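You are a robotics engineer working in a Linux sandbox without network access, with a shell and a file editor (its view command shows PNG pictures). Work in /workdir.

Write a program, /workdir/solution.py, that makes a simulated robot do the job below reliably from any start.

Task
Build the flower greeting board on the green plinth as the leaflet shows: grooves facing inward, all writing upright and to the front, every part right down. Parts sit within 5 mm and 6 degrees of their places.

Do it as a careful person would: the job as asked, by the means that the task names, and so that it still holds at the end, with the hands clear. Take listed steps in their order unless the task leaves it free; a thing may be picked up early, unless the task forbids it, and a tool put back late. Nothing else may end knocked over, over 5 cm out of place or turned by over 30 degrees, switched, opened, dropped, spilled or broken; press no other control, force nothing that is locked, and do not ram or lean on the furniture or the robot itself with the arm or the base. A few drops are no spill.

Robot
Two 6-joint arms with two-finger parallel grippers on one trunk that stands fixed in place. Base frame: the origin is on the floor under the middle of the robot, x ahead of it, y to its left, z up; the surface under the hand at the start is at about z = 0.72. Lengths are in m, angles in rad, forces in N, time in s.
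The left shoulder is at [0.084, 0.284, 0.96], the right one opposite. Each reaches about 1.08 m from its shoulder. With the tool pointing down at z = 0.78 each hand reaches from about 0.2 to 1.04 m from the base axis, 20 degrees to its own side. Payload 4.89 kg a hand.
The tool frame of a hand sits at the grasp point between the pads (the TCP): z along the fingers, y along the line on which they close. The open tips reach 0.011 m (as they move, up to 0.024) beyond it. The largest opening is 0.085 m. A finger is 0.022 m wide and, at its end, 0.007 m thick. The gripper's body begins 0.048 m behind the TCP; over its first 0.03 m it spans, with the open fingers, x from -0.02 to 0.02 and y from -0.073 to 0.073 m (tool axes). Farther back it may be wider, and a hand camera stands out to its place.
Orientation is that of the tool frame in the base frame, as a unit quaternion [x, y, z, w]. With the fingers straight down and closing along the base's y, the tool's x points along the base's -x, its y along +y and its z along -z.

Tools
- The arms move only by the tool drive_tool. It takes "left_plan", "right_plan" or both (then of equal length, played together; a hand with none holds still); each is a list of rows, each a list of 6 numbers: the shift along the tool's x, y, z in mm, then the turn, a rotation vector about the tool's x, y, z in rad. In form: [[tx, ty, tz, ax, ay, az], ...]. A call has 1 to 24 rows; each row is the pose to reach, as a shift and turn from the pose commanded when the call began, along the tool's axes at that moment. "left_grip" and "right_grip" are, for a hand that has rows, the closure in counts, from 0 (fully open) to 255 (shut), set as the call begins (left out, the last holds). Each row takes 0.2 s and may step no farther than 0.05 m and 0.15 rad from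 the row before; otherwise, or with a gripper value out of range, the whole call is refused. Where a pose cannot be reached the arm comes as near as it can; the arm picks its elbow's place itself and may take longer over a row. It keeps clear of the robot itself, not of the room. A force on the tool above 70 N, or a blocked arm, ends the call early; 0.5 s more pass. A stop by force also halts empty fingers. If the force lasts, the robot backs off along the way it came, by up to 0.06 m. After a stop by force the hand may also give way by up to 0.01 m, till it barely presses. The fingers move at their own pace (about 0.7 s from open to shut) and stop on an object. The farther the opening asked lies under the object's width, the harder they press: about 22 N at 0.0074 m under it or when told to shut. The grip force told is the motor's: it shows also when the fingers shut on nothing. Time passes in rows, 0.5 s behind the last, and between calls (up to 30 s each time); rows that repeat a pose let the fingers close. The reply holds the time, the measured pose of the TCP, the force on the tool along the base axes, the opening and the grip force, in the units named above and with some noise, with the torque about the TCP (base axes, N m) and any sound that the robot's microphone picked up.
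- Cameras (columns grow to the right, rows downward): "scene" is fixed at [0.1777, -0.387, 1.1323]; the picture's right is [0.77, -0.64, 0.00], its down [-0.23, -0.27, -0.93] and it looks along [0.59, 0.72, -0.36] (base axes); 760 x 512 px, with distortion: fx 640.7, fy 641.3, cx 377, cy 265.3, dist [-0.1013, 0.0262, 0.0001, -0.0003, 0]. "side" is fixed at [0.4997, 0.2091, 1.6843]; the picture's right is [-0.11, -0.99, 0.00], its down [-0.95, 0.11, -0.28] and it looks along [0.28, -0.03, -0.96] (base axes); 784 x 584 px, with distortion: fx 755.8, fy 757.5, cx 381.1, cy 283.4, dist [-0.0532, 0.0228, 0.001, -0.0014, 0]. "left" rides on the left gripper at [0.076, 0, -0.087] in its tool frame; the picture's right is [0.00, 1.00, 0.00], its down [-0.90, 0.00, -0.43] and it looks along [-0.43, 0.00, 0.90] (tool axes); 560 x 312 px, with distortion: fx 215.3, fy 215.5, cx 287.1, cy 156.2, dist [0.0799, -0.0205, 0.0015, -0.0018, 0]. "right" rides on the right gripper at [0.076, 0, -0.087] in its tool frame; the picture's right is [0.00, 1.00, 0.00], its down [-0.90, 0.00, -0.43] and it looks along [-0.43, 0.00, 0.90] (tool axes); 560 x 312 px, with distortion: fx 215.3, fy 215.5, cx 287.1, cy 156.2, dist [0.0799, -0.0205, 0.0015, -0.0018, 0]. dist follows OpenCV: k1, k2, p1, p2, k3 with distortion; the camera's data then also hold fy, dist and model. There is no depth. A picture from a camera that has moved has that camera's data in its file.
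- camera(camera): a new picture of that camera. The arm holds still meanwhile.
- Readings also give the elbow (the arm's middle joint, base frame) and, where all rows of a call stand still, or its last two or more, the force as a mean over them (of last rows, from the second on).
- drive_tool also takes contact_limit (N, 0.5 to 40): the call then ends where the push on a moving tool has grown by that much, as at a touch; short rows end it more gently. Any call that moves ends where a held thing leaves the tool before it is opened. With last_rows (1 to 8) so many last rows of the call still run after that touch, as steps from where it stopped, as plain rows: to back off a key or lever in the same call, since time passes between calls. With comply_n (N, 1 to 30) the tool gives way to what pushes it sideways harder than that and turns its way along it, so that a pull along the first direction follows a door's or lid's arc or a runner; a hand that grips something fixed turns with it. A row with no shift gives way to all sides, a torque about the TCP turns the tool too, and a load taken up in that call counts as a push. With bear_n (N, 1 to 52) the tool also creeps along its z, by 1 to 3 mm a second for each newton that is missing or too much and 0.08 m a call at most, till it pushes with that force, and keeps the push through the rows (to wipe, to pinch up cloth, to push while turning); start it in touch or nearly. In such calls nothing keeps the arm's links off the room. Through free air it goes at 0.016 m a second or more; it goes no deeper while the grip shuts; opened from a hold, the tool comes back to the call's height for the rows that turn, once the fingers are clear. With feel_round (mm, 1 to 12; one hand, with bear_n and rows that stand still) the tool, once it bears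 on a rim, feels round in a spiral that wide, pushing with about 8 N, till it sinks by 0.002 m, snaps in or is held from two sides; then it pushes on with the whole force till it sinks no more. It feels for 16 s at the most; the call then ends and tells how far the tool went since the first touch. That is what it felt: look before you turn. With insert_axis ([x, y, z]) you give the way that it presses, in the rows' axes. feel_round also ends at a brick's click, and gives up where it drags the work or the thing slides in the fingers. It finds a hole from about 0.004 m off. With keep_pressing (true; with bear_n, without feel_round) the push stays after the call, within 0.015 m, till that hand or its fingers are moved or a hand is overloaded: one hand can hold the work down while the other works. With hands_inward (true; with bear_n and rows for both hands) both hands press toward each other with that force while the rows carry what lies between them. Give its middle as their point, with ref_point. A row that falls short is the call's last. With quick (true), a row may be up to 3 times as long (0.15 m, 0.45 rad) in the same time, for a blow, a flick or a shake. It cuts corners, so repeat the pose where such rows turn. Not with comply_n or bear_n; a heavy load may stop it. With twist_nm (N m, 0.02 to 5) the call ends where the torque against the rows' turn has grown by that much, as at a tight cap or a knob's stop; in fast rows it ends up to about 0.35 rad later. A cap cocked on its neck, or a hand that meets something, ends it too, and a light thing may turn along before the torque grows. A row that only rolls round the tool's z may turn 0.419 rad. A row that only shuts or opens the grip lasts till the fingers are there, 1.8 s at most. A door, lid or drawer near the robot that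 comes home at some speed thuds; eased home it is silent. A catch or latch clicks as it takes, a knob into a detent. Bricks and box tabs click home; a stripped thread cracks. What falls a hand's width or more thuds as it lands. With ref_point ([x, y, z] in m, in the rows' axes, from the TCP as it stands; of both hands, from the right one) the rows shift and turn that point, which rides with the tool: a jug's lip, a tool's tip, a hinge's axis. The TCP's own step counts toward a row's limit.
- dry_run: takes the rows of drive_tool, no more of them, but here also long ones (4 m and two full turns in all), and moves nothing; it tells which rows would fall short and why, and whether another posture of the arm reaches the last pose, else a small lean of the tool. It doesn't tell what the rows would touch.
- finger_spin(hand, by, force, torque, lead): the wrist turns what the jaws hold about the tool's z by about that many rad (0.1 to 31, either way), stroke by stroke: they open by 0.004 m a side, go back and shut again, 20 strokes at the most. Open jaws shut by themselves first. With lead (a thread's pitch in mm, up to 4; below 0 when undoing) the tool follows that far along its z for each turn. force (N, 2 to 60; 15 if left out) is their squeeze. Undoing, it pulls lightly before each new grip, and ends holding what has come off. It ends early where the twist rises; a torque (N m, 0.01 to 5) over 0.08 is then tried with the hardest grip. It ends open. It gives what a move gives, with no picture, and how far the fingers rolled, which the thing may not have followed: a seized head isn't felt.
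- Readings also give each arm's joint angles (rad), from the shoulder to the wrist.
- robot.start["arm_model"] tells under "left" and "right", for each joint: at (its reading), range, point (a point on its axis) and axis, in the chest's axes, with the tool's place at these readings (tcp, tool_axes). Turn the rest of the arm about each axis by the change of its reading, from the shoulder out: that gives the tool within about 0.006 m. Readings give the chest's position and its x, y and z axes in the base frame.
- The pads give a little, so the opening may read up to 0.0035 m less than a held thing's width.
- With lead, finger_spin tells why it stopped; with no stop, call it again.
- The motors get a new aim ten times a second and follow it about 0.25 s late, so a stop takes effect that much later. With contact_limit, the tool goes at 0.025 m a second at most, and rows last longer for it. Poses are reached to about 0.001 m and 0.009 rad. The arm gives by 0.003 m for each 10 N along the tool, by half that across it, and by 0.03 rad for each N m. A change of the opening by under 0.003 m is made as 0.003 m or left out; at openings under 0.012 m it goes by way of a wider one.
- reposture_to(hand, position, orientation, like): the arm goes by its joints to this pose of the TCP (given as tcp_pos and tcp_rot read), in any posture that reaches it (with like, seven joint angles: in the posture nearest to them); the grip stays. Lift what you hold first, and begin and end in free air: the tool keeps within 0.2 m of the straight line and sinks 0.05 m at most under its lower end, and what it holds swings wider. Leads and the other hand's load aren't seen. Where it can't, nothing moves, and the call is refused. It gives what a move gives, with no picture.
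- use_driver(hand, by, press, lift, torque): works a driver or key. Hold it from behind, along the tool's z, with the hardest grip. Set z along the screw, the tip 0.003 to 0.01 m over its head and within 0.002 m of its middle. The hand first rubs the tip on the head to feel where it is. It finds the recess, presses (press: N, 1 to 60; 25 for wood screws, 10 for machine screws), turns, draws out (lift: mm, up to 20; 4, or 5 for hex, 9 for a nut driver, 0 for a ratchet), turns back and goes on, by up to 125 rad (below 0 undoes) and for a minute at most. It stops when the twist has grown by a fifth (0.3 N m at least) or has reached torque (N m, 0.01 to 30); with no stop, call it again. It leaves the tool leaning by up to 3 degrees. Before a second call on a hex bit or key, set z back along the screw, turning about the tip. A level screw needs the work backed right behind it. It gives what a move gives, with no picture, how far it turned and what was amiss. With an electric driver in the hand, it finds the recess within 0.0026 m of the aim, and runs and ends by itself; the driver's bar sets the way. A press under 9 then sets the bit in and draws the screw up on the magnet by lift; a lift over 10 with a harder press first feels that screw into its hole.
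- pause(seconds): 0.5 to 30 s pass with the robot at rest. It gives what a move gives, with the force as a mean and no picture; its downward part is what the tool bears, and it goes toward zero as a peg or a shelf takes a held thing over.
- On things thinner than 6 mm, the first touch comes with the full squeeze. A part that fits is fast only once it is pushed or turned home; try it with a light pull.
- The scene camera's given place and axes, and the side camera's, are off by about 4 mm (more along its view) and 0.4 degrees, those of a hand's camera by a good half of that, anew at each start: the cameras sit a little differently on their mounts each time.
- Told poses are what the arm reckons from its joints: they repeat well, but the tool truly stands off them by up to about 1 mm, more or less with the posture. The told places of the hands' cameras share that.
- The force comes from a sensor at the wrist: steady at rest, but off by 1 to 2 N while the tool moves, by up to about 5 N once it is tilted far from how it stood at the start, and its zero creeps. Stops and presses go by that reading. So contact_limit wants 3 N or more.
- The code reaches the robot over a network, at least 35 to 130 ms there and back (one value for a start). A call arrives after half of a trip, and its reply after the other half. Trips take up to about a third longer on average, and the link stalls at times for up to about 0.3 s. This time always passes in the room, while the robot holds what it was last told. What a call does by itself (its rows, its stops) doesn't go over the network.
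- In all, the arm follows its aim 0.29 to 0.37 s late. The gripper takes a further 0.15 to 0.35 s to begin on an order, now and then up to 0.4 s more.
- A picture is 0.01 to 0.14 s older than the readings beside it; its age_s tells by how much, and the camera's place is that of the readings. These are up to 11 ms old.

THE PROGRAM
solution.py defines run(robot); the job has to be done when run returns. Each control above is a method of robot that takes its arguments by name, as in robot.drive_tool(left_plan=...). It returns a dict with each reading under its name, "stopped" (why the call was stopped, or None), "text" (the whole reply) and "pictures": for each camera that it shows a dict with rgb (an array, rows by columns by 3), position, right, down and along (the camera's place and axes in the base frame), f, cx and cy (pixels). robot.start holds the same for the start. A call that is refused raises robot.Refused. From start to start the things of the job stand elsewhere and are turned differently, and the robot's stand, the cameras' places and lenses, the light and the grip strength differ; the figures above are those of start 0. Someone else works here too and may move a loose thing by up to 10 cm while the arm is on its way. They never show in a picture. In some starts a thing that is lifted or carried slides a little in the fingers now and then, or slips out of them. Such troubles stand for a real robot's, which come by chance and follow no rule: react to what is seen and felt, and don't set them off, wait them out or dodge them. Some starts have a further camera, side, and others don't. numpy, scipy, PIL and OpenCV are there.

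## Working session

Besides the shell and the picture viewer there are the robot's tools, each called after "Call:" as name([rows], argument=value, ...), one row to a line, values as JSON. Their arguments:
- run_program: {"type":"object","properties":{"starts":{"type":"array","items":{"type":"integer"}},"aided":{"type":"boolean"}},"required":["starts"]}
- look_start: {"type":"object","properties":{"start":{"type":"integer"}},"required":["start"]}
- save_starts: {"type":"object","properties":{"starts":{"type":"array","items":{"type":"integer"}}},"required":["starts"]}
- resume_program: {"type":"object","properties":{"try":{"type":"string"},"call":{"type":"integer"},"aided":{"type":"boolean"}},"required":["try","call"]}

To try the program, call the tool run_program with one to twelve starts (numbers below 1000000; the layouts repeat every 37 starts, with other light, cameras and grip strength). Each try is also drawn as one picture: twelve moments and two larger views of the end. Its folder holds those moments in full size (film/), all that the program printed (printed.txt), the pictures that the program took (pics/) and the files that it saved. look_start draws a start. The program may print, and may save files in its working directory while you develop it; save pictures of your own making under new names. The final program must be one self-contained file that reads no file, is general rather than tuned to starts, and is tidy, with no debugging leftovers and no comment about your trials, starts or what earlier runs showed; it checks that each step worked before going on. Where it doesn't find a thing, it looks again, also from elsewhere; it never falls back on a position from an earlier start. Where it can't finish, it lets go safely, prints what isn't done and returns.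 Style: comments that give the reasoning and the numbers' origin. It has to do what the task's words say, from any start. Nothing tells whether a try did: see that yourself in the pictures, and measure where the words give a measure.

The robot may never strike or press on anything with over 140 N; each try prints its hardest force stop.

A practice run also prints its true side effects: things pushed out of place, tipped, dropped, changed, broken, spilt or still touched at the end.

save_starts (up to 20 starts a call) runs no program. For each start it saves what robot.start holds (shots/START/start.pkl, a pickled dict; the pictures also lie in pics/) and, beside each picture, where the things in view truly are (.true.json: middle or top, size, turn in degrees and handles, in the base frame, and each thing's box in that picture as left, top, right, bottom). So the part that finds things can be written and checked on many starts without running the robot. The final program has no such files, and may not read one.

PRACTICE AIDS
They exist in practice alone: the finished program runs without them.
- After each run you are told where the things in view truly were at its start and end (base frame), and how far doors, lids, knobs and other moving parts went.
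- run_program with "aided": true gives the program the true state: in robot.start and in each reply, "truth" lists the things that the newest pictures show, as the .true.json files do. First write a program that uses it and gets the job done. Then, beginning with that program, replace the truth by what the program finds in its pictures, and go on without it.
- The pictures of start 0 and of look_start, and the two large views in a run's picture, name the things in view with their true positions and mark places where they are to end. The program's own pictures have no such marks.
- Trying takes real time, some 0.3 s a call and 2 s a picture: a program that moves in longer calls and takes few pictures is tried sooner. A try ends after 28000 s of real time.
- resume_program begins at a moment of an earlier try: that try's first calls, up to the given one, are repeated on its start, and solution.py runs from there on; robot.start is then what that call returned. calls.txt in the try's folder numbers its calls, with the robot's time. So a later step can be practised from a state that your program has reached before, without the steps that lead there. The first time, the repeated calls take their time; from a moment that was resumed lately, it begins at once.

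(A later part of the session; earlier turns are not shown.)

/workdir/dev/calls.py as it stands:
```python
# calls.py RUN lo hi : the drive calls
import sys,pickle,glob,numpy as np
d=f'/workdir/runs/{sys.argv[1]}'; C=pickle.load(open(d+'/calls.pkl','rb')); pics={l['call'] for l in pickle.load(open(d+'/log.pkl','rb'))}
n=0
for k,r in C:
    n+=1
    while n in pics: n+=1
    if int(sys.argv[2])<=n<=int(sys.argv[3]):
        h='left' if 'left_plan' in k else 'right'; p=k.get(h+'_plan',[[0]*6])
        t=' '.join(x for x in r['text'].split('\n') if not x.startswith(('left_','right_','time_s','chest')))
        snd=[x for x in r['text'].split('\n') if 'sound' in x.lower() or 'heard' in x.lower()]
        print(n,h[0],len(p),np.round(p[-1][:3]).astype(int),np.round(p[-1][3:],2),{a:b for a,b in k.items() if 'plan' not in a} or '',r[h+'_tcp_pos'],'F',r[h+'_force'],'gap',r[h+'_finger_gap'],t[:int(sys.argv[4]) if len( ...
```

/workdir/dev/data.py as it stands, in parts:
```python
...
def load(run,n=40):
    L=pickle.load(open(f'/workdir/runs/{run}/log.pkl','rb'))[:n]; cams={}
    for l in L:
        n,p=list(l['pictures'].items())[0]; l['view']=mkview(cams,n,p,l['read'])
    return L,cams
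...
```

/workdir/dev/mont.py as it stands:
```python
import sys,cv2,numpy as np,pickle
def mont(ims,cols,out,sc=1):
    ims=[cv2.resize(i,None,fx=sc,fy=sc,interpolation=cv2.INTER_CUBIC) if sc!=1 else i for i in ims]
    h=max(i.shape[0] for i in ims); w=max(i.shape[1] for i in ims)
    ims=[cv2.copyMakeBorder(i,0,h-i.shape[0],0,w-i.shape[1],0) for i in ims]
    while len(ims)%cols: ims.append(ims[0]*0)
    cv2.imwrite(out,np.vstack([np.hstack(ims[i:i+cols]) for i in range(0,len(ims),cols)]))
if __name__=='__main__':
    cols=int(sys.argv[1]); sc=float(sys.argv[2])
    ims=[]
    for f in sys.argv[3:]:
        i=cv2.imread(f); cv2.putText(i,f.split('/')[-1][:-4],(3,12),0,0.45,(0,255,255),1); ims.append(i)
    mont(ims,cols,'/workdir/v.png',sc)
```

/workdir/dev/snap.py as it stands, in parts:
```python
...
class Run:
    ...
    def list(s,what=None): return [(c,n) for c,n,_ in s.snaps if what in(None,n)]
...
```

```bash
cd /workdir/dev; sed -n 59,79p ../runs/023_start128/debug.txt | cut -c1-220; python calls.py 023_start128 286 330 60; cat verdict.py; cat sh.py
```

```text
 292  610s  sits blue panel True 0.85 le65/65 sc29/31 si29/30 ri48/57 e0/0 [0.5 -0.2 -1.9 5.4 -6.8 -2.0] [1.09 -0.00 0.08 -0.00][0 2]
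 292  610s DONE blue panel err[-0.5 -0.5 -1.9] yaw 0.1 tilt 0.5/0 cpu 134
 292  610s STEP crown
 301  628s  posts ['[-100.4 19.9]', '[100.7 19.6]'] ['err[-0.5 -0.1 0.5] y', 'err[-0.0 -1.0 -0.5] '] pl 0.89
 307  638s  recognise crown True 0.85 le96/134 le193/204 ri179/198 e36/51 err[-0.1 -0.1 -1.3] yaw 0.0 tilt 0.2/0
 307  638s  found crown True 3 err[-0.1 -0.1 -1.3] yaw 0.0 tilt 0.2/0
 316  658s  closed left gap 31.9 tcp [-55 0 34] z [-0.00 0.00 -1.00] look 8 sc78/89 ri49/52 le74/85 si26/32 e57/80 err[-0.3 0.1 -1.2] yaw 0.1 tilt 0.3/0
 318  668s   INJECTED drop crown [743 71 950]
 318  668s  ! drive the crown slipped out of the left hand
 319  670s STEP crown
 328  685s  posts ['[-100.5 19.7]', '[100.5 19.5]'] ['err[-0.6 0.8 0.5] ya', 'err[-0.5 -0.2 -0.5] '] pl 0.58
 344  719s  recognise crown True 0.84 ri107/120 le137/157 le121/143 e19/37 err[0.2 1.7 -3.0] yaw 179.7 tilt 1.4/0
 344  719s  found crown True 3 err[0.2 1.7 -3.0] yaw 179.7 tilt 1.4/0
 352  735s  closed right gap 31.9 tcp [99 0 29] z [-0.87 0.00 -0.50] look 52/64 ri113/120 le128/143 si77/88 e43/70 err[0.9 0.9 -2.2] yaw 179.8 tilt 0.7/0
 362  751s  gauge 0.88 ri50/54 sc60/62 si90/101 le137/146 e0/0 slid [19 -2 -35 -1 -512 10] err[-0.4 -0.3 0.0] yaw -179.6 tilt 29.0/29 | pl 0.71 e28/32
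 368  762s  gauge 0.85 ri47/54 le143/160 le106/119 e0/0 slid [-0 0 -1 -3 0 1] err[0.1 -0.4 -1.0] yaw 179.6 tilt 41.5/42 | pl 0.71 e28/32
 373  779s  closed left gap 31.9 tcp [-55 0 34] z [-0.00 0.00 -1.00] look ri47/54 le143/160 le106/119 e0/0 err[0.1 -0.2 -0.7] yaw 179.7 tilt 41.6/42
 375  783s  handed right -> left
 384  797s  gauge 0.81 le19/30 sc53/58 si45/52 ri143/164 e31/42 slid [1 1 1 -0 -1 0] err[-0.2 0.0 0.1] yaw 179.5 tilt 0.0/0 | pl 0.84 e40/42
 393  810s  sits crown True 0.83 le66/84 sc60/69 si79/90 ri162/180 e34/49 [0.7 0.4 0.6 0.5 1.2 -0.9] None
 393  810s DONE crown err[-0.4 -0.7 -0.5] yaw -0.0 tilt 0.1/0 cpu 157
286 l 22 [10  1 78] [-0.    0.    0.01] {'contact_limit': 10} [0.7865, 0.1311, 0.8714] F [0.2, 2.5, 5.4] gap 0.0048 left joints allow a turn about the tool's z of: [4.887, -1.0 
287 l 6 [0 0 0] [0. 0. 0.] {'left_grip': 199} [0.7864, 0.1311, 0.8714] F [0.7, 0.6, -0.7] gap 0.0187 left joints allow a turn about the tool's z of: [4.887, -1.0 
288 l 8 [  0   0 -50] [ 0. -0. -0.]  [0.7876, 0.1242, 0.9175] F [-0.3, 0.2, -2.2] gap 0.0187 left joints allow a turn about the tool's z of: [4.887, -1.0 
293 l 17 [-238  174 -193] [0.12 0.09 1.89]  [0.5896, 0.3134, 1.1412] F [0.7, -0.1, -0.3] gap 0.0187 left joints allow a turn about the tool's z of: [2.793, -3.3 
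294 r 7 [ 19  34 181] [0.3  0.5  0.26]  [0.686, 0.1323, 0.9374] F [-0.9, -0.4, 1.4] gap 0.0852 right joints allow a turn about the tool's z of: [2.443, -3. 
296 l 13 [-212  -87  183] [ 0.25 -0.32  1.36]  [0.78, 0.1855, 0.957] F [0.3, -0.4, -1.9] gap 0.0187 left joints allow a turn about the tool's z of: [1.396, -4.5 
298 r 18 [-106  -87   75] [-1.15 -0.   -1.59]  [0.8153, 0.0458, 0.9386] F [1.6, 0.4, 0.7] gap 0.0852 right joints allow a turn about the tool's z of: [4.712, -1. 
302 l 7 [  -2 -157   93] [-0.   -0.25 -0.  ]  [0.6228, 0.1502, 0.8711] F [-0.5, -0.7, -0.7] gap 0.0187 left joints allow a turn about the tool's z of: [1.396, -4.5 
304 l 15 [-55 -67  39] [-0.91 -0.   -1.27]  [0.5561, 0.0829, 0.8717] F [0.7, 1.0, -1.4] gap 0.0187 left joints allow a turn about the tool's z of: [3.316, -2.6 
306 r 9 [  2 138  81] [-0.23  0.   -0.32]  [0.6705, 0.0355, 0.8709] F [2.2, 0.0, 0.7] gap 0.0852 right joints allow a turn about the tool's z of: [5.061, -0. 
308 r 17 [-106  223 -132] [0.54 0.45 1.69]  [0.5065, -0.1156, 1.0408] F [0.3, -0.7, 0.1] gap 0.0852 right joints allow a turn about the tool's z of: [3.316, -2. 
309 l 18 [-12 -57  93] [0.52 0.48 1.6 ]  [0.6205, 0.0261, 0.8032] F [-0.2, 1.1, -0.5] gap 0.0187 left joints allow a turn about the tool's z of: [1.745, -4.1 
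310 l 6 [0 0 0] [0. 0. 0.] {'left_grip': 117} [0.6204, 0.0261, 0.8033] F [-0.1, 1.2, -0.5] gap 0.046 left joints allow a turn about the tool's z of: [1.745, -4.1 
315 l 15 [ 0  0 50] [-0.01  0.    0.  ] {'contact_limit': 6} [0.6199, 0.0261, 0.7535] F [0.1, -0.3, -0.3] gap 0.046 left joints allow a turn about the tool's z of: [1.745, -4.1 
316 l 6 [0 0 0] [0. 0. 0.] {'left_grip': 189} [0.6199, 0.0261, 0.7536] F [0.4, -0.5, -0.2] gap 0.0319 left joints allow a turn about the tool's z of: [1.745, -4.1 
317 l 8 [  0   0 -25] [-0. -0. -0.] {'contact_limit': 15} [0.62, 0.026, 0.7786] F [0.6, 0.7, -1.2] gap 0.0319 left joints allow a turn about the tool's z of: [1.745, -4.1 
318 l 6 [0 0 0] [0 0 0] {'left_grip': 189} [0.743, 0.0714, 0.9503] F [0.3, 0.1, -0.9] gap 0.0223 left joints allow a turn about the tool's z of: [1.745, -4.1 
319 l 6 [0 0 0] [0. 0. 0.] {'left_grip': 0} [0.7431, 0.0714, 0.9503] F [0.0, 0.0, -1.1] gap 0.0852 left joints allow a turn about the tool's z of: [1.745, -4.1 
320 l 6 [115  39  -6] [ 0.   -0.38  0.02]  [0.7804, 0.1865, 0.9565] F [-0.4, -0.7, -0.7] gap 0.0852 left joints allow a turn about the tool's z of: [1.396, -4.5 
322 l 15 [-44 -94  37] [-0.76 -0.2  -1.38]  [0.6864, 0.132, 0.9378] F [0.5, 0.2, -0.2] gap 0.0852 left joints allow a turn about the tool's z of: [3.316, -2.7 
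324 r 6 [120   1   1] [ 0. -0.  0.]  [0.4064, -0.1832, 1.0392] F [-0.2, -0.5, 0.2] gap 0.0852 right joints allow a turn about the tool's z of: [3.316, -2. 
325 l 12 [-47 -87  34] [-0.69 -0.   -0.96]  [0.7448, 0.0456, 0.938] F [1.2, 1.8, -0.6] gap 0.0852 left joints allow a turn about the tool's z of: [4.712, -1.2 
329 l 15 [-124  236  -36] [0.49 0.49 1.52]  [0.5574, 0.2092, 1.0397] F [0.6, 0.2, -0.9] gap 0.0852 left joints allow a turn about the tool's z of: [2.793, -3.3 
330 r 14 [-422  -72  114] [-0.43 -0.52 -1.31]  [0.7956, -0.0029, 0.9265] F [1.9, 0.6, 0.6] gap 0.0852 right joints allow a turn about the tool's z of: [4.887, -1. 
"""verdict.py RUNPREFIX : true end state against the plinth (aided runs only), and the troubles"""
import sys,glob,pickle,numpy as np,re
WANT={'post':[(-100,20,92),(100,20,92)],'red lett':[(0,20,61)],'blue lett':[(0,20,127)],'crown':[(0,20,194)],'posy':[(-88,-28,36),(88,-28,36)],'card':[(0,-30,38)]}
def judge(T):
    p=[t for t in T if 'plinth' in t['name']][-1]; a=np.radians(p['yaw']); R=np.array([[np.cos(a),np.sin(a),0],[-np.sin(a),np.cos(a),0],[0,0,1]]); out=[]
    for k,ws in WANT.items():
        for w in ws:
            c=[(R@(np.array(t['centre'])-[*p['centre'][:2],.72])*1000-w,t) for t in T if k in t['name']]
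            if not c: out.append(k+'?'); continue
            d,t=min(c,key=lambda x:np.linalg.norm(x[0])); y=(t['yaw']-p['yaw']-(180 if w[0]==100 else 0)+180)%360-180
            if k=='crown' : y=(y+90)%180-90
            if k=='post' and t.get('tilt',0)>170: y=(y+360)%360-180; t=dict(t,tilt=180-t['tilt'])
            if k=='posy': y=0
            if np.linalg.norm(d)>3.5 or abs(y)>3 or t.get('tilt',0)>4: out.append('%s %s y%d t%s'%(k,d.round(),y,t.get('tilt')))
    return out or 'OK'
for d in sorted(sum((glob.glob(f'/workdir/runs/{a}*') for a in sys.argv[1:]),[])):
    try: L=pickle.load(open(d+'/log.pkl','rb'))
    except Exception: L=[]
    T=[]
    for l in L[-8:]:
        for t in l.get('truth',[]): T=[u for u in T if not(u['name']==t['name'] and (np.linalg.norm(np.subtract(u['centre'],t['centre']))<.02 or not any(k in t['name'] for k in('post','posy'))))]+[t]
    txt=open(d+'/debug.txt').read().split('\n')
    print(d.split('/')[-1],judge(T) if T else '-',txt[-2][:40])
    for l in txt:
        if re.search(r' ! |BUG|NUDGED|FEEL|pushed|INJ|review \[.+\]|handed|set down|sits.*False',l): print('   ',re.sub(r' +\d+s ',' ',l)[:130])
# sh.py RUN cols scale call call ... : pictures by call number (nearest at or before)
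import sys,pickle,cv2,numpy as np
from mont import mont
L=pickle.load(open(f'/workdir/runs/{sys.argv[1]}/log.pkl','rb')); ims=[]
for a in sys.argv[4:]:
    lo,hi=(map(int,a.split('-')) if '-' in a else (int(a),int(a)))
    for l in L:
        if lo<=l['call']<=hi:
            n,p=list(l['pictures'].items())[0]; im=p['rgb'][...,::-1].copy(); sc=float(sys.argv[3])
            if n in('scene','side'): im=cv2.resize(im,(int(312*im.shape[1]/im.shape[0]),312),interpolation=cv2.INTER_AREA); im=cv2.copyMakeBorder(im,0,0,0,560-im.shape[1],0)
            im=cv2.resize(im,None,fx=sc,fy=sc); cv2.putText(im,f"{l['call']} {n}",(3,14),0,0.5,(0,255,255),1); ims.append(im)
mont(ims,int(sys.argv[2]),'/workdir/v.png')
```

```bash
cd /workdir/dev; cat > /tmp/tr.py <<'E'
import sys,pickle
L=pickle.load(open(f'/workdir/runs/{sys.argv[1]}/log.pkl','rb')); lo,hi=int(sys.argv[2]),int(sys.argv[3])
for l in L:
    if lo<=l['call']<=hi:
        print(l['call'],list(l['pictures'])[0],[(t['name'][:9],[round(x*1000) for x in t['centre']],t.get('tilt')) for t in l.get('truth',[]) if any(k in t['name'] for k in sys.argv[4:])])
E
python /tmp/tr.py 023_start128 289 335 blue crown; python sh.py 023_start128 3 0.8 295-300 321-328
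```

```text
289 left [('blue lett', [786, 132, 847], 0), ('pink flow', [625, 81, 751], 0)]
290 scene [('blue lett', [786, 132, 847], 0), ('pink flow', [625, 81, 751], 0)]
291 side [('blue lett', [786, 132, 847], 0), ('pink flow', [625, 81, 751], 0)]
292 right [('blue lett', [786, 132, 847], 0), ('pink flow', [625, 81, 751], 0)]
295 right [('blue lett', [786, 132, 847], 0), ('pink flow', [625, 81, 751], 0)]
297 left [('blue lett', [786, 132, 847], 0), ('pink flow', [625, 81, 751], 0)]
299 right [('blue lett', [786, 132, 847], 0), ('pink flow', [625, 81, 751], 0)]
300 scene [('blue lett', [786, 132, 847], 0), ('pink flow', [625, 81, 751], 0)]
301 side [('blue lett', [786, 132, 847], 0), ('pink flow', [625, 81, 751], 0)]
303 left [('blue lett', [786, 132, 847], 0), ('pink flow', [625, 81, 751], 0)]
305 left [('blue lett', [786, 132, 847], 0), ('pink flow', [625, 81, 751], 0)]
307 right [('blue lett', [786, 132, 847], 0), ('pink flow', [625, 81, 751], 0)]
311 scene [('blue lett', [786, 132, 847], 0), ('pink flow', [625, 81, 751], 0)]
312 right [('blue lett', [786, 132, 847], 0), ('pink flow', [625, 81, 751], 0)]
313 left [('blue lett', [786, 132, 847], 0), ('pink flow', [625, 81, 751], 0)]
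314 side [('blue lett', [786, 132, 847], 0), ('pink flow', [625, 81, 751], 0)]
321 left [('blue lett', [786, 132, 847], 0), ('pink flow', [739, 121, 779], 0)]
323 left [('blue lett', [786, 132, 847], 0), ('pink flow', [739, 121, 779], 0)]
326 left [('blue lett', [786, 132, 847], 0), ('pink flow', [739, 121, 779], 0)]
327 scene [('blue lett', [786, 132, 847], 0), ('pink flow', [739, 121, 779], 0)]
328 side [('blue lett', [786, 132, 847], 0), ('pink flow', [739, 121, 779], 0)]
331 right [('blue lett', [786, 132, 847], 0), ('pink flow', [739, 121, 779], 0)]
333 left [('blue lett', [786, 132, 847], 0), ('pink flow', [739, 121, 779], 0)]
335 left [('blue lett', [786, 132, 847], 0), ('pink flow', [739, 121, 779], 0)]
```

View /workdir/v.png

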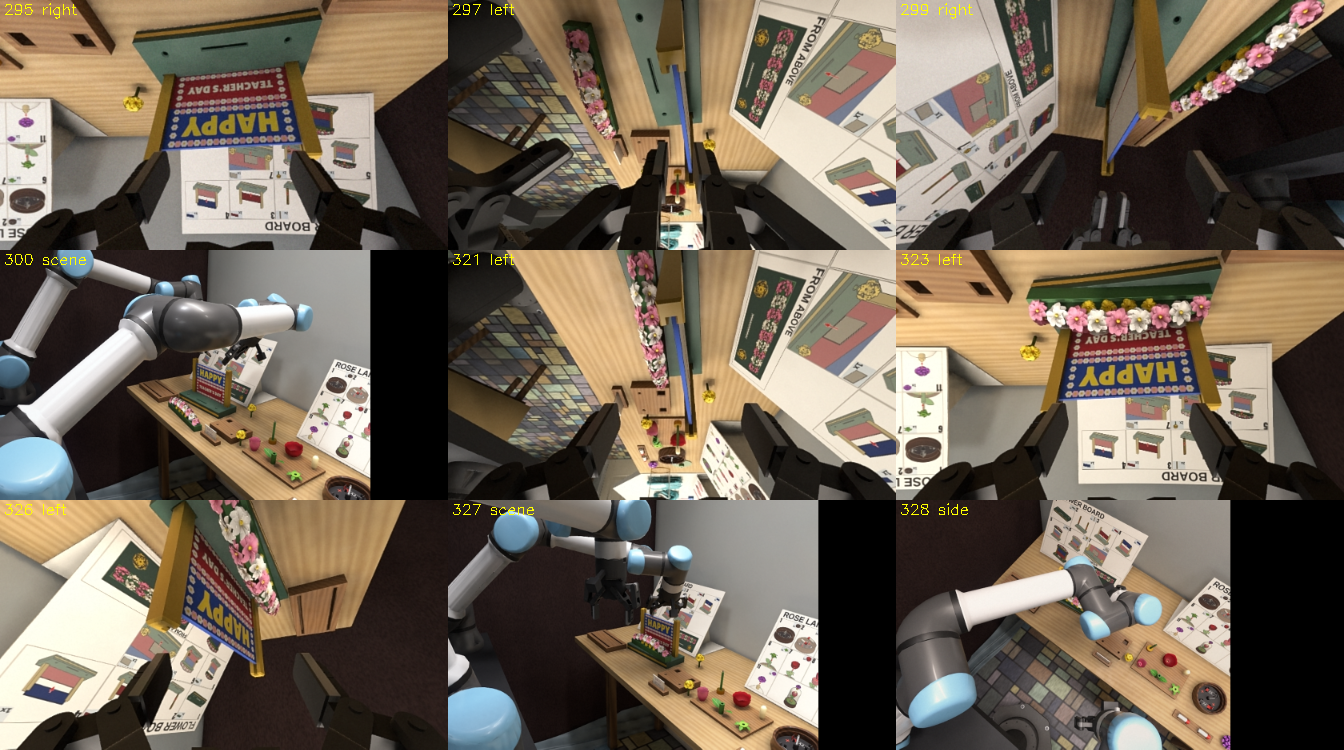

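```bash
cd /workdir/dev; python /tmp/tr.py 023_start128 336 400 blue crown post | cut -c1-230; python calls.py 023_start128 344 392 20
```

```text
339 right [('blue lett', [786, 132, 847], 0), ('gold groo', [774, 231, 812], 0), ('gold groo', [799, 33, 813], 0), ('pink flow', [739, 121, 779], 0)]
342 left [('blue lett', [786, 132, 847], 0), ('gold groo', [774, 231, 812], 0), ('gold groo', [799, 33, 813], 0), ('pink flow', [739, 121, 779], 0)]
344 left [('blue lett', [786, 132, 847], 0), ('gold groo', [774, 231, 812], 0), ('gold groo', [799, 33, 813], 0), ('pink flow', [739, 121, 779], 0)]
347 scene [('blue lett', [786, 132, 847], 0), ('gold groo', [774, 231, 812], 0), ('gold groo', [799, 33, 813], 0), ('pink flow', [739, 121, 779], 0)]
348 right [('blue lett', [786, 132, 847], 0), ('gold groo', [774, 231, 812], 0), ('gold groo', [799, 33, 813], 0), ('pink flow', [739, 121, 779], 0)]
349 left [('blue lett', [786, 132, 847], 0), ('gold groo', [774, 231, 812], 0), ('gold groo', [799, 33, 813], 0), ('pink flow', [739, 121, 779], 0)]
350 side [('blue lett', [786, 132, 847], 0), ('gold groo', [774, 231, 812], 0), ('gold groo', [799, 33, 813], 0), ('pink flow', [739, 121, 779], 0)]
358 left [('blue lett', [807, 135, 849], 10), ('gold groo', [790, 234, 815], 10), ('gold groo', [813, 34, 815], 9), ('pink flow', [784, 128, 909], 29)]
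359 right [('blue lett', [807, 135, 849], 10), ('gold groo', [790, 234, 815], 10), ('gold groo', [813, 34, 815], 9), ('pink flow', [784, 128, 909], 29)]
360 scene [('blue lett', [807, 135, 849], 10), ('gold groo', [790, 234, 815], 10), ('gold groo', [813, 34, 815], 9), ('pink flow', [784, 128, 909], 29)]
361 side [('blue lett', [807, 135, 849], 10), ('gold groo', [790, 234, 815], 10), ('gold groo', [813, 34, 815], 9), ('pink flow', [784, 128, 909], 29)]
362 left [('blue lett', [807, 135, 849], 10), ('gold groo', [790, 234, 815], 10), ('gold groo', [813, 34, 815], 9), ('pink flow', [784, 128, 909], 29)]
364 right [('blue lett', [849, 148, 722], 90), ('gold groo', [775, 231, 812], 0), ('gold groo', [799, 33, 812], 0), ('pink flow', [643, -105, 981], 42)]
366 left [('blue lett', [849, 148, 722], 90), ('gold groo', [775, 231, 812], 0), ('gold groo', [799, 33, 812], 0), ('pink flow', [643, -105, 981], 42)]
368 left [('blue lett', [849, 148, 722], 90), ('gold groo', [775, 231, 812], 0), ('gold groo', [799, 33, 812], 0), ('pink flow', [643, -105, 981], 42)]
380 right [('blue lett', [849, 148, 722], 90), ('gold groo', [775, 231, 812], 0), ('gold groo', [799, 33, 812], 0), ('pink flow', [788, 135, 947], 0)]
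381 left [('blue lett', [849, 148, 722], 90), ('gold groo', [775, 231, 812], 0), ('gold groo', [799, 33, 812], 0), ('pink flow', [788, 135, 947], 0)]
382 scene [('blue lett', [849, 148, 722], 90), ('gold groo', [775, 231, 812], 0), ('gold groo', [799, 33, 812], 0), ('pink flow', [788, 135, 947], 0)]
383 side [('blue lett', [849, 148, 722], 90), ('gold groo', [775, 231, 812], 0), ('gold groo', [799, 33, 812], 0), ('pink flow', [788, 135, 947], 0)]
384 right [('blue lett', [849, 148, 722], 90), ('gold groo', [775, 231, 812], 0), ('gold groo', [799, 33, 812], 0), ('pink flow', [788, 135, 947], 0)]
390 left [('blue lett', [849, 148, 722], 90), ('gold groo', [775, 231, 812], 0), ('gold groo', [799, 33, 812], 0), ('pink flow', [787, 132, 914], 0)]
391 scene [('blue lett', [849, 148, 722], 90), ('gold groo', [775, 231, 812], 0), ('gold groo', [799, 33, 812], 0), ('pink flow', [787, 132, 914], 0)]
392 side [('blue lett', [849, 148, 722], 90), ('gold groo', [775, 231, 812], 0), ('gold groo', [799, 33, 812], 0), ('pink flow', [787, 132, 914], 0)]
393 right [('blue lett', [849, 148, 722], 90), ('gold groo', [775, 231, 812], 0), ('gold groo', [799, 33, 812], 0), ('pink flow', [787, 132, 914], 0)]
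396 left [('blue lett', [849, 148, 722], 90), ('gold groo', [775, 231, 812], 0), ('gold groo', [799, 33, 812], 0), ('pink flow', [787, 132, 914], 0)]
399 left [('blue lett', [849, 148, 722], 90), ('gold groo', [775, 231, 812], 0), ('gold groo', [799, 33, 812], 0), ('pink flow', [787, 132, 914], 0)]
345 r 6 [0 0 0] [0. 0. 0.] {'right_grip': 117} [0.4355, -0.0311, 1.0401] F [0.0, -0.4, 0.5] gap 0.0464 right joints allow a 
346 r 23 [-225 -211  240] [-1.19  0.54  2.09]  [0.7429, -0.0189, 0.8005] F [2.3, -0.2, 1.0] gap 0.0464 right joints allow a 
351 r 14 [ 0  1 48] [-0.01  0.01 -0.01] {'contact_limit': 6} [0.7429, 0.0237, 0.7756] F [2.6, -0.3, 1.1] gap 0.0464 right joints allow a 
352 r 6 [0 0 0] [0. 0. 0.] {'right_grip': 189} [0.7429, 0.0237, 0.7756] F [2.7, -0.3, 0.6] gap 0.0319 right joints allow a 
353 r 18 [ 78  -1 -45] [-0. -0.  0.] {'contact_limit': 4.5} [0.7429, 0.0233, 0.8652] F [2.8, 0.1, -0.9] gap 0.0319 right joints allow a 
354 r 18 [ 69  -1 -40] [ 0.  0. -0.] {'contact_limit': 4.5} [0.7427, 0.0242, 0.9457] F [4.2, 0.3, -1.6] gap 0.0319 right joints allow a 
355 l 8 [  11  -66 -193] [-0.12  0.62 -0.37]  [0.558, 0.2098, 1.0394] F [0.7, 0.9, -0.5] gap 0.0852 left joints allow a  
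356 r 4 [ 5 56  8] [ 0.08  0.   -0.06]  [0.7975, 0.0345, 0.9459] F [-0.1, -0.6, 1.3] gap 0.0319 right joints allow a 
357 l 12 [-126  -19   35] [-0.22 -1.11 -0.36]  [0.6662, 0.143, 1.0043] F [0.6, 0.7, -0.6] gap 0.0852 left joints allow a  
363 r 10 [ -40 -218 -210] [-0.52 -0.1  -0.29]  [0.6075, -0.1934, 1.0155] F [1.6, -0.5, 1.4] gap 0.0319 right joints allow a 
365 l 9 [ -54 -228 -117] [0.3  0.49 0.25]  [0.5838, -0.0837, 1.1041] F [1.0, 0.7, -0.7] gap 0.0852 left joints allow a  
367 l 15 [-53  66  39] [0.92 0.   1.27]  [0.6689, -0.0477, 1.1031] F [-1.0, -0.7, -0.9] gap 0.0852 left joints allow a  
369 l 6 [0 0 0] [0. 0. 0.] {'left_grip': 117} [0.6689, -0.0477, 1.1031] F [-1.0, -0.6, -0.8] gap 0.0464 left joints allow a  
370 l 15 [ 42 -27  35] [-0.12 -0.47 -1.68]  [0.6506, -0.0249, 1.0506] F [-0.5, -1.5, -0.6] gap 0.0464 left joints allow a  
371 l 14 [12 38 38] [-0.09 -0.34 -1.24]  [0.6477, -0.0294, 0.9968] F [0.2, -0.2, -0.5] gap 0.0464 left joints allow a  
372 l 14 [ 0  1 51] [ 0.   -0.01 -0.01] {'contact_limit': 6} [0.664, -0.0588, 0.9582] F [-0.5, 0.0, -0.2] gap 0.0464 left joints allow a  
373 l 6 [0 0 0] [0. 0. 0.] {'left_grip': 189} [0.6641, -0.0587, 0.9581] F [0.5, 0.5, 0.0] gap 0.0319 left joints allow a  
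374 r 6 [0 0 0] [0. 0. 0.] {'right_grip': 117} [0.6075, -0.1931, 1.0155] F [1.7, 0.1, 1.6] gap 0.0464 right joints allow a 
375 r 7 [  0   0 -50] [ 0. -0. -0.]  [0.5871, -0.2335, 1.0378] F [1.3, 0.3, 1.5] gap 0.0464 right joints allow a 
376 r 17 [-45  15 -63] [ 1.22 -0.19 -1.46]  [0.5895, -0.3124, 1.04] F [0.0, 0.1, 0.1] gap 0.0464 right joints allow a 
377 l 13 [-111  -66  -35] [-0.49  0.35  1.57]  [0.7533, 0.0418, 0.9682] F [-0.2, -0.3, -1.1] gap 0.0319 left joints allow a  
378 l 12 [-20  56  -1] [-0.3   0.22  0.97]  [0.7958, 0.079, 0.9495] F [0.8, -0.3, -0.4] gap 0.0319 left joints allow a  
379 r 12 [-97 351  23] [-0.11 -1.13 -0.17]  [0.6146, 0.0507, 1.0173] F [-0.6, -0.7, 2.2] gap 0.0464 right joints allow a 
385 l 3 [-3 -2  0] [-0.   -0.    0.01]  [0.7938, 0.0759, 0.9499] F [0.0, 1.2, -2.2] gap 0.0319 left joints allow a  
386 l 16 [ 0  0 26] [ 0.  0. -0.] {'contact_limit': 6} [0.7945, 0.0757, 0.9229] F [0.3, 0.6, -0.6] gap 0.0319 left joints allow a  
387 l 5 [ 0 -1  9] [0. 0. 0.] {'contact_limit': 10} [0.7932, 0.0755, 0.9165] F [0.4, 1.1, 3.7] gap 0.0319 left joints allow a  
388 l 6 [0 0 0] [0. 0. 0.] {'left_grip': 117} [0.7931, 0.0755, 0.9166] F [0.3, 0.3, -0.6] gap 0.0464 left joints allow a  
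389 l 8 [  0   0 -50] [-0.  0. -0.]  [0.7933, 0.0755, 0.9634] F [0.7, 0.1, -2.0] gap 0.0464 left joints allow a  
```

```bash
cd /workdir/dev; grep -n "STEP name card" ../runs/023_start126/debug.txt | head -1; awk '/STEP name card/{f=1} f' ../runs/023_start126/debug.txt | cut -c1-200 | head -48; cat src/80_grasp.py; sed -n 325,340p src/90_job.py
```

```text
113: 525 1132s STEP name card
 525 1132s STEP name card
 533 1151s  recognise name card True 0.66 ri28/33 ri27/33 ri20/32 e13/22 err[0.4 0.6 0.2] yaw 179.5 tilt 4.0/11
 535 1157s  found name card True 4 err[-0.1 0.7 0.3] yaw -0.2 tilt 7.0/11
 544 1174s  closed left gap 63.9 tcp [0 -4 41] z [0.00 0.38 -0.92] look /32 ri32/32 sc23/28 ri1/1 le32/33 e45/61 err[-0.0 1.0 0.2] yaw -0.2 tilt 8.4/11
 546 1183s   INJECTED drop name card [694 36 840]
 546 1183s  ! drive the name card slipped out of the left hand
 546 1183s STEP name card
 561 1220s  recognise name card True 0.74 ri30/34 ri24/26 ri28/35 e18/27 err[-0.2 1.2 0.4] yaw 0.3 tilt 132.0/48
 561 1220s   sides name card [-0.00 -0.17 -0.00 0.38][-0 0]
 561 1220s  found name card True 3 err[-0.2 1.2 0.4] yaw 0.3 tilt 48.0/48
 561 1220s  NUDGED [0.0 0.0 0.0]
 561 1220s  ! attempt forced nudge
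 561 1220s STEP name card
 567 1235s  recognise name card True 0.83 ri39/44 ri41/41 ri40/42 e26/31 err[-0.2 0.5 0.3] yaw -179.6 tilt 132.5/48
 567 1235s   sides name card [-0.27 -0.00 0.55 -0.00][0 -0]
 567 1235s  found name card True 3 err[-0.2 0.5 0.3] yaw 0.4 tilt 47.5/48
 575 1252s   felt 6 short [6.8 0.1 15.1] F [0.2, 2.3, 0.3]
 576 1254s  ! close_on the fingers met something on their way to the name card
 576 1254s STEP name card
 584 1277s  recognise name card True 0.84 le37/38 le30/30 le36/36 e26/28 err[1.4 0.5 -0.2] yaw 0.1 tilt 47.8/48
 584 1277s   sides name card [0.45 -0.00 -0.17 -0.00][-1 0]
 584 1277s  found name card True 3 err[1.4 1.5 -0.2] yaw 0.1 tilt 47.8/48
 590 1289s   felt 6 short [6.6 0.1 16.2] F [-0.3, 1.7, 1.2]
 591 1291s  ! close_on the fingers met something on their way to the name card
 591 1291s STEP name card
 598 1313s  recognise name card True 0.84 le40/40 le31/31 le34/37 e16/18 err[1.3 0.2 0.1] yaw -179.6 tilt 132.3/48
 598 1313s   sides name card [-0.12 -0.00 0.31 -0.00][-1 0]
 598 1313s  found name card True 3 err[1.3 1.2 0.1] yaw 0.4 tilt 47.7/48
 604 1324s   felt 6 short [6.5 0.5 16.2] F [-0.2, 1.5, 1.0]
 605 1326s  ! close_on the fingers met something on their way to the name card
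 605 1326s STEP name card
 613 1350s  recognise name card True 0.84 le39/40 le31/31 le34/37 e15/18 err[1.4 0.3 0.2] yaw 0.1 tilt 48.1/48
 613 1350s   sides name card [0.31 -0.00 -0.11 -0.00][-1 -0]
 613 1350s  found name card True 3 err[1.4 1.3 0.2] yaw 0.1 tilt 48.1/48
 619 1361s   felt 6 short [5.9 0.4 15.4] F [-0.2, 2.1, 0.9]
 620 1363s  ! close_on the fingers met something on their way to the name card
 620 1363s STEP name card
 627 1385s  recognise name card True 0.84 le36/39 le34/34 le41/42 e16/19 err[1.3 0.5 -0.1] yaw 0.1 tilt 47.6/48
 627 1385s   sides name card [0.35 -0.00 -0.10 -0.00][-1 0]
 627 1385s  found name card True 3 err[1.3 1.5 -0.0] yaw 0.1 tilt 47.6/48
 633 1396s   felt 6 short [6.3 -0.0 16.0] F [-0.5, 2.1, 1.3]
 634 1398s  ! close_on the fingers met something on their way to the name card
 634 1398s STEP name card
 641 1420s  recognise name card True 0.82 le27/29 le25/25 le32/32 e27/29 err[1.2 0.9 0.2] yaw 0.2 tilt 48.1/48
 641 1420s   sides name card [0.52 -0.00 -0.13 -0.00][0 0]
 641 1420s  found name card True 3 err[1.2 0.9 0.2] yaw 0.2 tilt 48.1/48
 647 1431s   felt 6 short [4.6 -0.6 15.2] F [0.3, 1.6, 0.7]
 648 1433s  ! close_on the fingers met something on their way to the name card


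# ---------------------------------------------------------------------------------------- grasping

BACK_OFF = 0.05  # the hand comes to a part, and leaves it, along a straight line this long
# How far the finger tips reach past a grip's point, with a cost: shallow grips are for lying parts.
DEPTHS = ((0.014, 0), (0.007, 0.5), (0.001, 1.5))


def opening_for(width):
    """7 mm of play on each side: enough for the measuring error and the sway of a part in its block."""
    return min(width + 0.014, FULL_GAP)


def drawn_back(tools, by=BACK_OFF):
    return tools @ pose(-by * Z)


def alike(grasps, grasp, leniency=1):
    """Which of the grasps are within about 12 degrees and 20 mm of this one, times the leniency."""
    change = grasps - grasp
    return ((np.linalg.norm(change[..., :3, :3], axis=(-2, -1)) < 0.3 * leniency)
            & (np.linalg.norm(change[..., :3, 3], axis=-1) < 0.02 * leniency))


@functools.cache
def grasps_of(shape):
    """The ways to hold a shape: tool poses in its frame, the widths between the pads, and costs."""
    tools, widths, costs = [], [], []
    angles = np.linspace(0, 2 * np.pi, 96 if shape is CARD else 48, endpoint=False)  # the card's place is tightest
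    for (point, axis, width, cost), (depth, shallow), flip, angle in itertools.product(
            shape.grips, DEPTHS, (1, -1), angles):
        along = turn(axis, angle) @ np.roll(axis, 1)
        place = np.array(point) / 1000 + (depth - tip_reach(width / 1000)) * along
        tools.append(pose(place, np.c_[np.cross(flip * axis, along), flip * axis, along]))
        widths.append(width / 1000)
        costs.append(cost + shallow)
    tools, widths, costs = np.array(tools), np.array(widths), np.array(costs)
    fits = np.zeros(len(tools), bool)
    for width in set(widths):  # the part must reach 2 mm in between the pads, and stay clear of palm and camera
        among, pads = tools[widths == width], Boxes([pose((tip_reach(width) - 0.019) * Z)], [(0.007, 0.04, 0.019)])
        fits[widths == width] = ((pads.gaps(among, shape.boxes) < -0.002)
                                 & (hand_boxes(width + 0.008).gaps(among, shape.boxes) > 0.003))
    return tools[fits], widths[fits], costs[fits]


def awkwardness(arm, tools, widths, lift, obstacles):
    """What it costs to take or set down a part at each tool pose; infinite where the hand, open and shut,
    drawn back and lifted, is not free and in reach. A leaning hand and a tight place cost more."""
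    costs, widths = np.full(tools.shape[:-2], np.inf), np.broadcast_to(widths, tools.shape[:-2])
    for width in np.unique(widths):
        left = (widths == width) & (tools[..., 2, 2] < 0.05)
        tight, opening = np.zeros(left.shape), opening_for(width)
        for gap, back, up in ((width, 0, 0), (opening, 0, 0), (opening, BACK_OFF, 0), (width, 0, lift),
                              (opening, BACK_OFF / 2, 0), (width, 0, lift / 3), (width, 0, 2 * lift / 3)):
            if left.any():
                poses = pose(up * Z) @ drawn_back(tools[left], back)
                good, gaps = arm.clearance(poses, hand_boxes(gap), obstacles, links_need=0.01)
                tight[left] += 0.25 * ramp(gaps, 0.015, 0)
                left[left] = good & (gaps > 0)
        costs[left] = tight[left] + np.arccos(-tools[left][:, 2, 2].clip(-1, 1)) ** 2
    return costs


def lift_for(part, room):
    """How far a part has to rise till it is clear of what it stands in."""
    lifts = np.arange(0.025, 0.2, 0.005)
    gaps = part.shape.boxes.gaps(np.array([shifted(part.frame, up * Z) for up in lifts]), room.furnishings(part))
    return lifts[np.argmax(gaps > MARGIN)] if np.any(gaps > MARGIN) else 0.05


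def grasps_beside(giving, spared, shape, wishes, random):
    """The most wished grasps whose way in keeps clear of the giver's hand, and which leave the spared room
    free (both as boxes in the part's frame), as (tool poses in that frame, widths, costs)."""
    tools, widths, _ = grasps_of(shape)
    tools, widths = (shape.symmetry[:, None] @ tools).reshape(-1, 4, 4), np.tile(widths, len(shape.symmetry))
    costs = np.tile(wishes, len(shape.symmetry))
    order, kept = np.argsort(costs + 0.3 * random.random(len(costs))), np.zeros(0, int)
    for batch in np.array_split(order, 1 + len(order) // 200):
        for width, back, opened in itertools.product(set(widths[batch]), (0, BACK_OFF / 2, BACK_OFF), (0, 1)):
            among = batch[(widths[batch] == width) & np.isfinite(costs[batch])]
            gaps = hand_boxes(opening_for(width) if opened else width).gaps(drawn_back(tools[among], back),
                                                                             giving if back else giving + spared)
            costs[among] += np.where(gaps > 0.002, 0.5 * ramp(gaps, 0.015, 0), np.inf)
        kept = np.r_[kept, batch[np.isfinite(costs[batch])]]
        if len(kept) >= 40:
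            break
    return tools[kept], widths[kept], costs[kept]


def meetings(rig, giver, hold, gap, part, wishes, spared):
    """Where a part that the giver holds like this can be passed on, the best first, as (its frame, the
    taker's grasp, the width). `wishes` tells what each grasp would cost the taker."""
    taker, random, count = rig.other(giver), rig.random, 20000
    giving = (hand_boxes(gap) + hand_boxes(opening_for(gap))).at(inverse(hold))
    tools, widths, costs = grasps_beside(giving, spared, part.shape, wishes, random)
    if not len(tools):
        return
    # Half of the tries have the part about upright, where the taker's camera can see its faces best.
    chosen, frames = np.arange(count) % len(tools), np.tile(np.eye(4), (count, 1, 1))
    leans = np.c_[random.normal(0, 1, (count, 2)) * random.choice((0.35, 1.6), (count, 1)), np.zeros(count)]
    frames[:, :3, :3] = (Rotation.from_rotvec(np.outer(random.uniform(-np.pi, np.pi, count), Z))
                         * Rotation.from_rotvec(leans)).as_matrix()
    frames[:, :3, 3] = random.uniform((0.3, -0.5, BENCH_Z + 0.06), (0.85, 0.5, BENCH_Z + 0.33), (count, 3))
    costs = costs[chosen] + 1 - frames[:, 2, 2] + carrying_toll(rig.room, part.shape, frames)
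    if giver.held and part.sides_known:  # staying where it is saves a move
        frames[:len(tools)], costs[:len(tools)] = part.frame, costs[:len(tools)] - 5
    gives, takes = frames @ inverse(hold), frames @ tools[chosen]
    good = np.all([arm.linkage.solve(drawn_back(poses, back))[0] for arm, poses in ((giver, gives), (taker, takes))
                   for back in (0, BACK_OFF)], axis=0)
    obstacles = rig.room.obstacles(part)
    good[good] = giver.free(gives[good], hand_boxes(gap) + part.shape.boxes.at(hold), obstacles, 0.02)
    for i in sorted(np.flatnonzero(good), key=costs.__getitem__)[:150]:
        width, around = widths[chosen[i]], obstacles + giver.links(gives[i]).grown(0.02) + giver.column
        if (taker.free(np.array([takes[i], drawn_back(takes[i])]), hand_boxes(opening_for(width)), around).all()
                and giver.free(drawn_back(gives[i:i + 1]), hand_boxes(FULL_GAP), obstacles)[0]):
            yield frames[i], tools[chosen[i]], width


def pushes(rig, part):
    """Ways to slide a part by up to 0.1 m, as (its frame afterwards, the arm, the tool's first and last pose).
    The shut fingers push in line with the part's middle, so that it hardly turns."""
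    room, random, shut = rig.room, rig.random, hand_boxes(0)
    lengthways = part.frame[:3, part.shape.size.argmax()]
    foot = np.r_[part.middle[:2], apply(part.frame, part.shape.corners)[:, 2].min() + 0.005]
    for heading in np.arctan2(lengthways[1], lengthways[0]) + np.arange(24) * np.pi / 12:
        way = turn(Z, heading) @ X
        shifts = np.outer(np.arange(0, 0.105, 0.01), way)
        gaps = part.shape.boxes.gaps(np.array([shifted(part.frame, shift) for shift in shifts]),
                                     room.furnishings(part) + room.clutter)
        inset = apply(inverse(room.bench), part.middle + shifts)[:, :2].min(1)
        shifts = shifts[np.logical_and.accumulate((gaps > min(gaps[0], 0) - 0.002) & (inset >= min(inset[0], 0.05)))]
        for lean in np.linspace(0, 0.5, 30) if len(shifts) > 2 else ():
            axes = pointing_down(random.uniform(-np.pi, np.pi)) @ turn(turn(Z, random.uniform(-np.pi, np.pi)) @ X, lean)
            starts = np.array([drawn_back(pose(foot - back * way, axes), tip_reach(0) + 0.01 * lean)
                               for back in np.arange(0, 0.15, 0.003)])
            start = starts[np.argmax(shut.gaps(starts, part.boxes) > 0.004)]
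            end = shifted(start, shifts[-1])
            path = lines([shifted(start, BACK_OFF * Z), start, end, shifted(end, BACK_OFF * Z)], 0.02)
            arms = [arm for arm in rig.arms if arm.free(path, shut, room.obstacles(part), 0.001).all()]
            if arms:
                yield shifted(part.frame, shifts[-1]), arms[0], start, end
                break
            self.nudge(part)

    def nudge(self, part):
        """Slides the part with the shut fingers to where it can be taken best."""
        rig, (tools, widths, _) = self.rig, grasps_of(part.shape)
        obstacles, choices = self.room.obstacles(part, doubt=DOUBT), []
        for frame, arm, start, end in pushes(rig, part):
            grasps = frame @ part.shape.symmetry[:2, None] @ tools
            count = sum(np.isfinite(awkwardness(each, grasps, widths, 0.03, obstacles)).sum() for each in rig.arms)
            choices.append((count + rig.random.random(), frame, arm, start, end))
        for _, frame, arm, start, end in sorted(choices, key=lambda choice: -choice[0]):
            if rig.go(arm, shifted(start, BACK_OFF * Z), [start, end]):
                rig.grip(arm, 0)
                rig.drive(arm, [shifted(start, -0.006 * Z)], 0.002, touch=4)  # the tips feel for the bench
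                low = shifted(arm.tool, 0.001 * Z)
                rig.drive(arm, [low, shifted(low, end[:3, 3] - start[:3, 3])], 0.004, touch=10)
```

```bash
cd /workdir/dev; python sh.py 023_start126 3 1 570-574 586-589 ; python calls.py 023_start126 567 577 60; python /tmp/tr.py 023_start126 570 590 card | head -8; cat t_pick.py; cat snap.py
```

```text
568 r 12 [-108  269 -197] [0.22 0.33 1.15]  [0.4371, -0.0335, 1.04] F [-0.1, 0.8, -0.9] gap 0.0501 right joints allow a turn about the tool's z of: [3.316, -2. 
569 l 13 [-342  -91  248] [ 0.06  0.37 -0.41]  [0.7247, 0.0393, 0.7911] F [-0.5, 1.1, -1.5] gap 0.054 left joints allow a turn about the tool's z of: [3.316, -2.6 
570 l 6 [0 0 0] [0. 0. 0.] {'left_grip': 21} [0.7247, 0.0395, 0.7911] F [-0.7, 1.2, -1.5] gap 0.078 left joints allow a turn about the tool's z of: [3.316, -2.6 
575 l 14 [ 0 -1 49] [0.01 0.   0.02] {'contact_limit': 6} [0.7136, 0.039, 0.7602] F [0.2, 2.3, 0.3] gap 0.078 left joints allow a turn about the tool's z of: [3.316, -2.6 
576 l 8 [  0   0 -50] [ 0. -0.  0.]  [0.7314, 0.0393, 0.8065] F [-1.2, 0.9, -1.3] gap 0.078 left joints allow a turn about the tool's z of: [3.316, -2.6 
577 l 16 [34 12  3] [ 0.2  -0.78  1.61]  [0.699, 0.0515, 0.8162] F [0.1, -0.8, -2.4] gap 0.078 left joints allow a turn about the tool's z of: [1.571, -4.3 
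571 scene [('white nam', [697, 38, 734], 48)]
572 right [('white nam', [697, 38, 734], 48)]
573 left [('white nam', [697, 38, 734], 48)]
574 side [('white nam', [697, 38, 734], 48)]
578 left [('white nam', [697, 38, 734], 48)]
580 left [('white nam', [697, 38, 734], 48)]
584 left [('white nam', [697, 38, 734], 48)]
586 scene [('white nam', [697, 38, 734], 48)]
from snap import *
import time
def diag(job,step):
    rig,part=job.rig,step.part; lift=S.lift_for(part,job.room); print('lift',lift,'at',S.apply(S.inverse(job.room.bench),part.middle)*1e3, 'up',part.frame[2,:3])
    tools,widths,own=S.grasps_of(part.shape); grasps=part.shape.symmetry[:,None]@tools
    for arm in rig.arms:
        pl=job.placing_costs(arm,step)
        for nm,ob in (('all',job.room.obstacles(part,doubt=S.DOUBT)),('noclutter',job.room.furnishings(part).grown((.002,.002,0))+job.room.top),('top',job.room.top)):
            c=S.awkwardness(arm,part.frame@grasps,widths,lift,ob); f=np.isfinite(c)
            print(arm.name,nm,'pickable',f.sum(),'widths',set(np.broadcast_to(widths,c.shape)[f].round(3).tolist()),'placeable',np.isfinite(pl.min(0)).sum(),'both',(f&np.isfinite(pl.min(0))).sum())
if __name__=='__main__':
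    R=Run(sys.argv[1]); job,args=R.at(int(sys.argv[2]),'pick'); diag(job,args[0])
    ims=[]
    for v in args[1][:2]:
        v.rgb; im=cv2.resize(bgr(v),None,fx=1.3,fy=1.3); wire(v,job.room.furnishings(),im,1.3); wire(v,job.room.clutter,im,1.3,(255,0,255)); ims.append(im[::-1,::-1])
    show(ims)
"""Run(name).at(call,what) -> job,args : the program's state at a moment of a try"""
import io
from data import *
np.set_printoptions(suppress=True,linewidth=170,precision=2)
class Run:
    def __init__(s,name):
        s.dir=glob.glob(f'/workdir/runs/{name}*')[0] if '_' in name else glob.glob(f'/workdir/runs/{name}_*')[0]
        s.L=pickle.load(open(s.dir+'/log.pkl','rb')); s.snaps,s.views,s.start=pickle.load(open(s.dir+'/snaps.pkl','rb'))
    def list(s,what=None): return [(c,n) for c,n,_ in s.snaps if what in(None,n)]
    def truth(s,v): return s.L[s.views[v.src][1]].get('truth',[]) if s.views[v.src][1]>=0 else []
    def at(s,call,what):
        blob=[b for c,n,b in s.snaps if n==what and c<=call][-1]; made={}; run=s
        class U(pickle.Unpickler):
            def persistent_load(u,pid):
                k,x=pid
                if k=='class': return getattr(S,x)
                if k=='shape': return [v for v in vars(S).values() if isinstance(v,S.Shape) and v.name==x][0]
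                if k=='robot': return None
                if x not in made: made[x]=object.__new__(LazyView); made[x].src=x
                return made[x]
        job,args,marks=U(io.BytesIO(blob)).load()
        for v in vars(S).values():
            if isinstance(v,S.Shape): v.marks,v.slides=marks[v.name] if isinstance(marks[v.name],tuple) else (v.marks,v.slides)
        for a in job.rig.arms: a.linkage=S.Linkage(s.start['arm_model'][a.name],s.start['chest position'])
        for v in made.values(): v.__dict__['_mk']=(s,job.rig.cameras); v.camera=job.rig.cameras[s.views[v.src][0]]
        return job,args
class LazyView(S.View):
    def __getattr__(v,a):
        if a.startswith('_') or '_mk' not in v.__dict__: raise AttributeError(a)
        run,cams=v.__dict__.pop('_mk'); name,i,f,h,gain,*nm=run.views[v.src]
        pic=run.start['pictures'][name] if i<0 else run.L[i]['pictures'][name]; cam=cams[name]; keep=cam.gain,cam.wood_pixels,cam.error
        cam.gain,cam.wood_pixels=gain,1e9; cam.rays=getattr(cam,'rays',None); S.View.__init__(v,cam,pic,S.Boxes(f,h)); cam.gain,cam.wood_pixels,_=keep
        if nm: v.name=nm[0]
        v.call=0 if i<0 else run.L[i]['call']
        return getattr(v,a)
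def show(ims,cols=None,width=1500):
    rows=[]; cur=[]
    for im in ims:
        if im.size==0: continue
        if cur and sum(i.shape[1]+4 for i in cur)+im.shape[1]>width: rows.append(strip(cur)); cur=[]
        cur.append(im)
    rows.append(strip(cur)); w=max(r.shape[1] for r in rows)
    cv2.imwrite('/workdir/v.png',np.vstack([cv2.copyMakeBorder(r,0,4,0,w-r.shape[1],0) for r in rows]))
```

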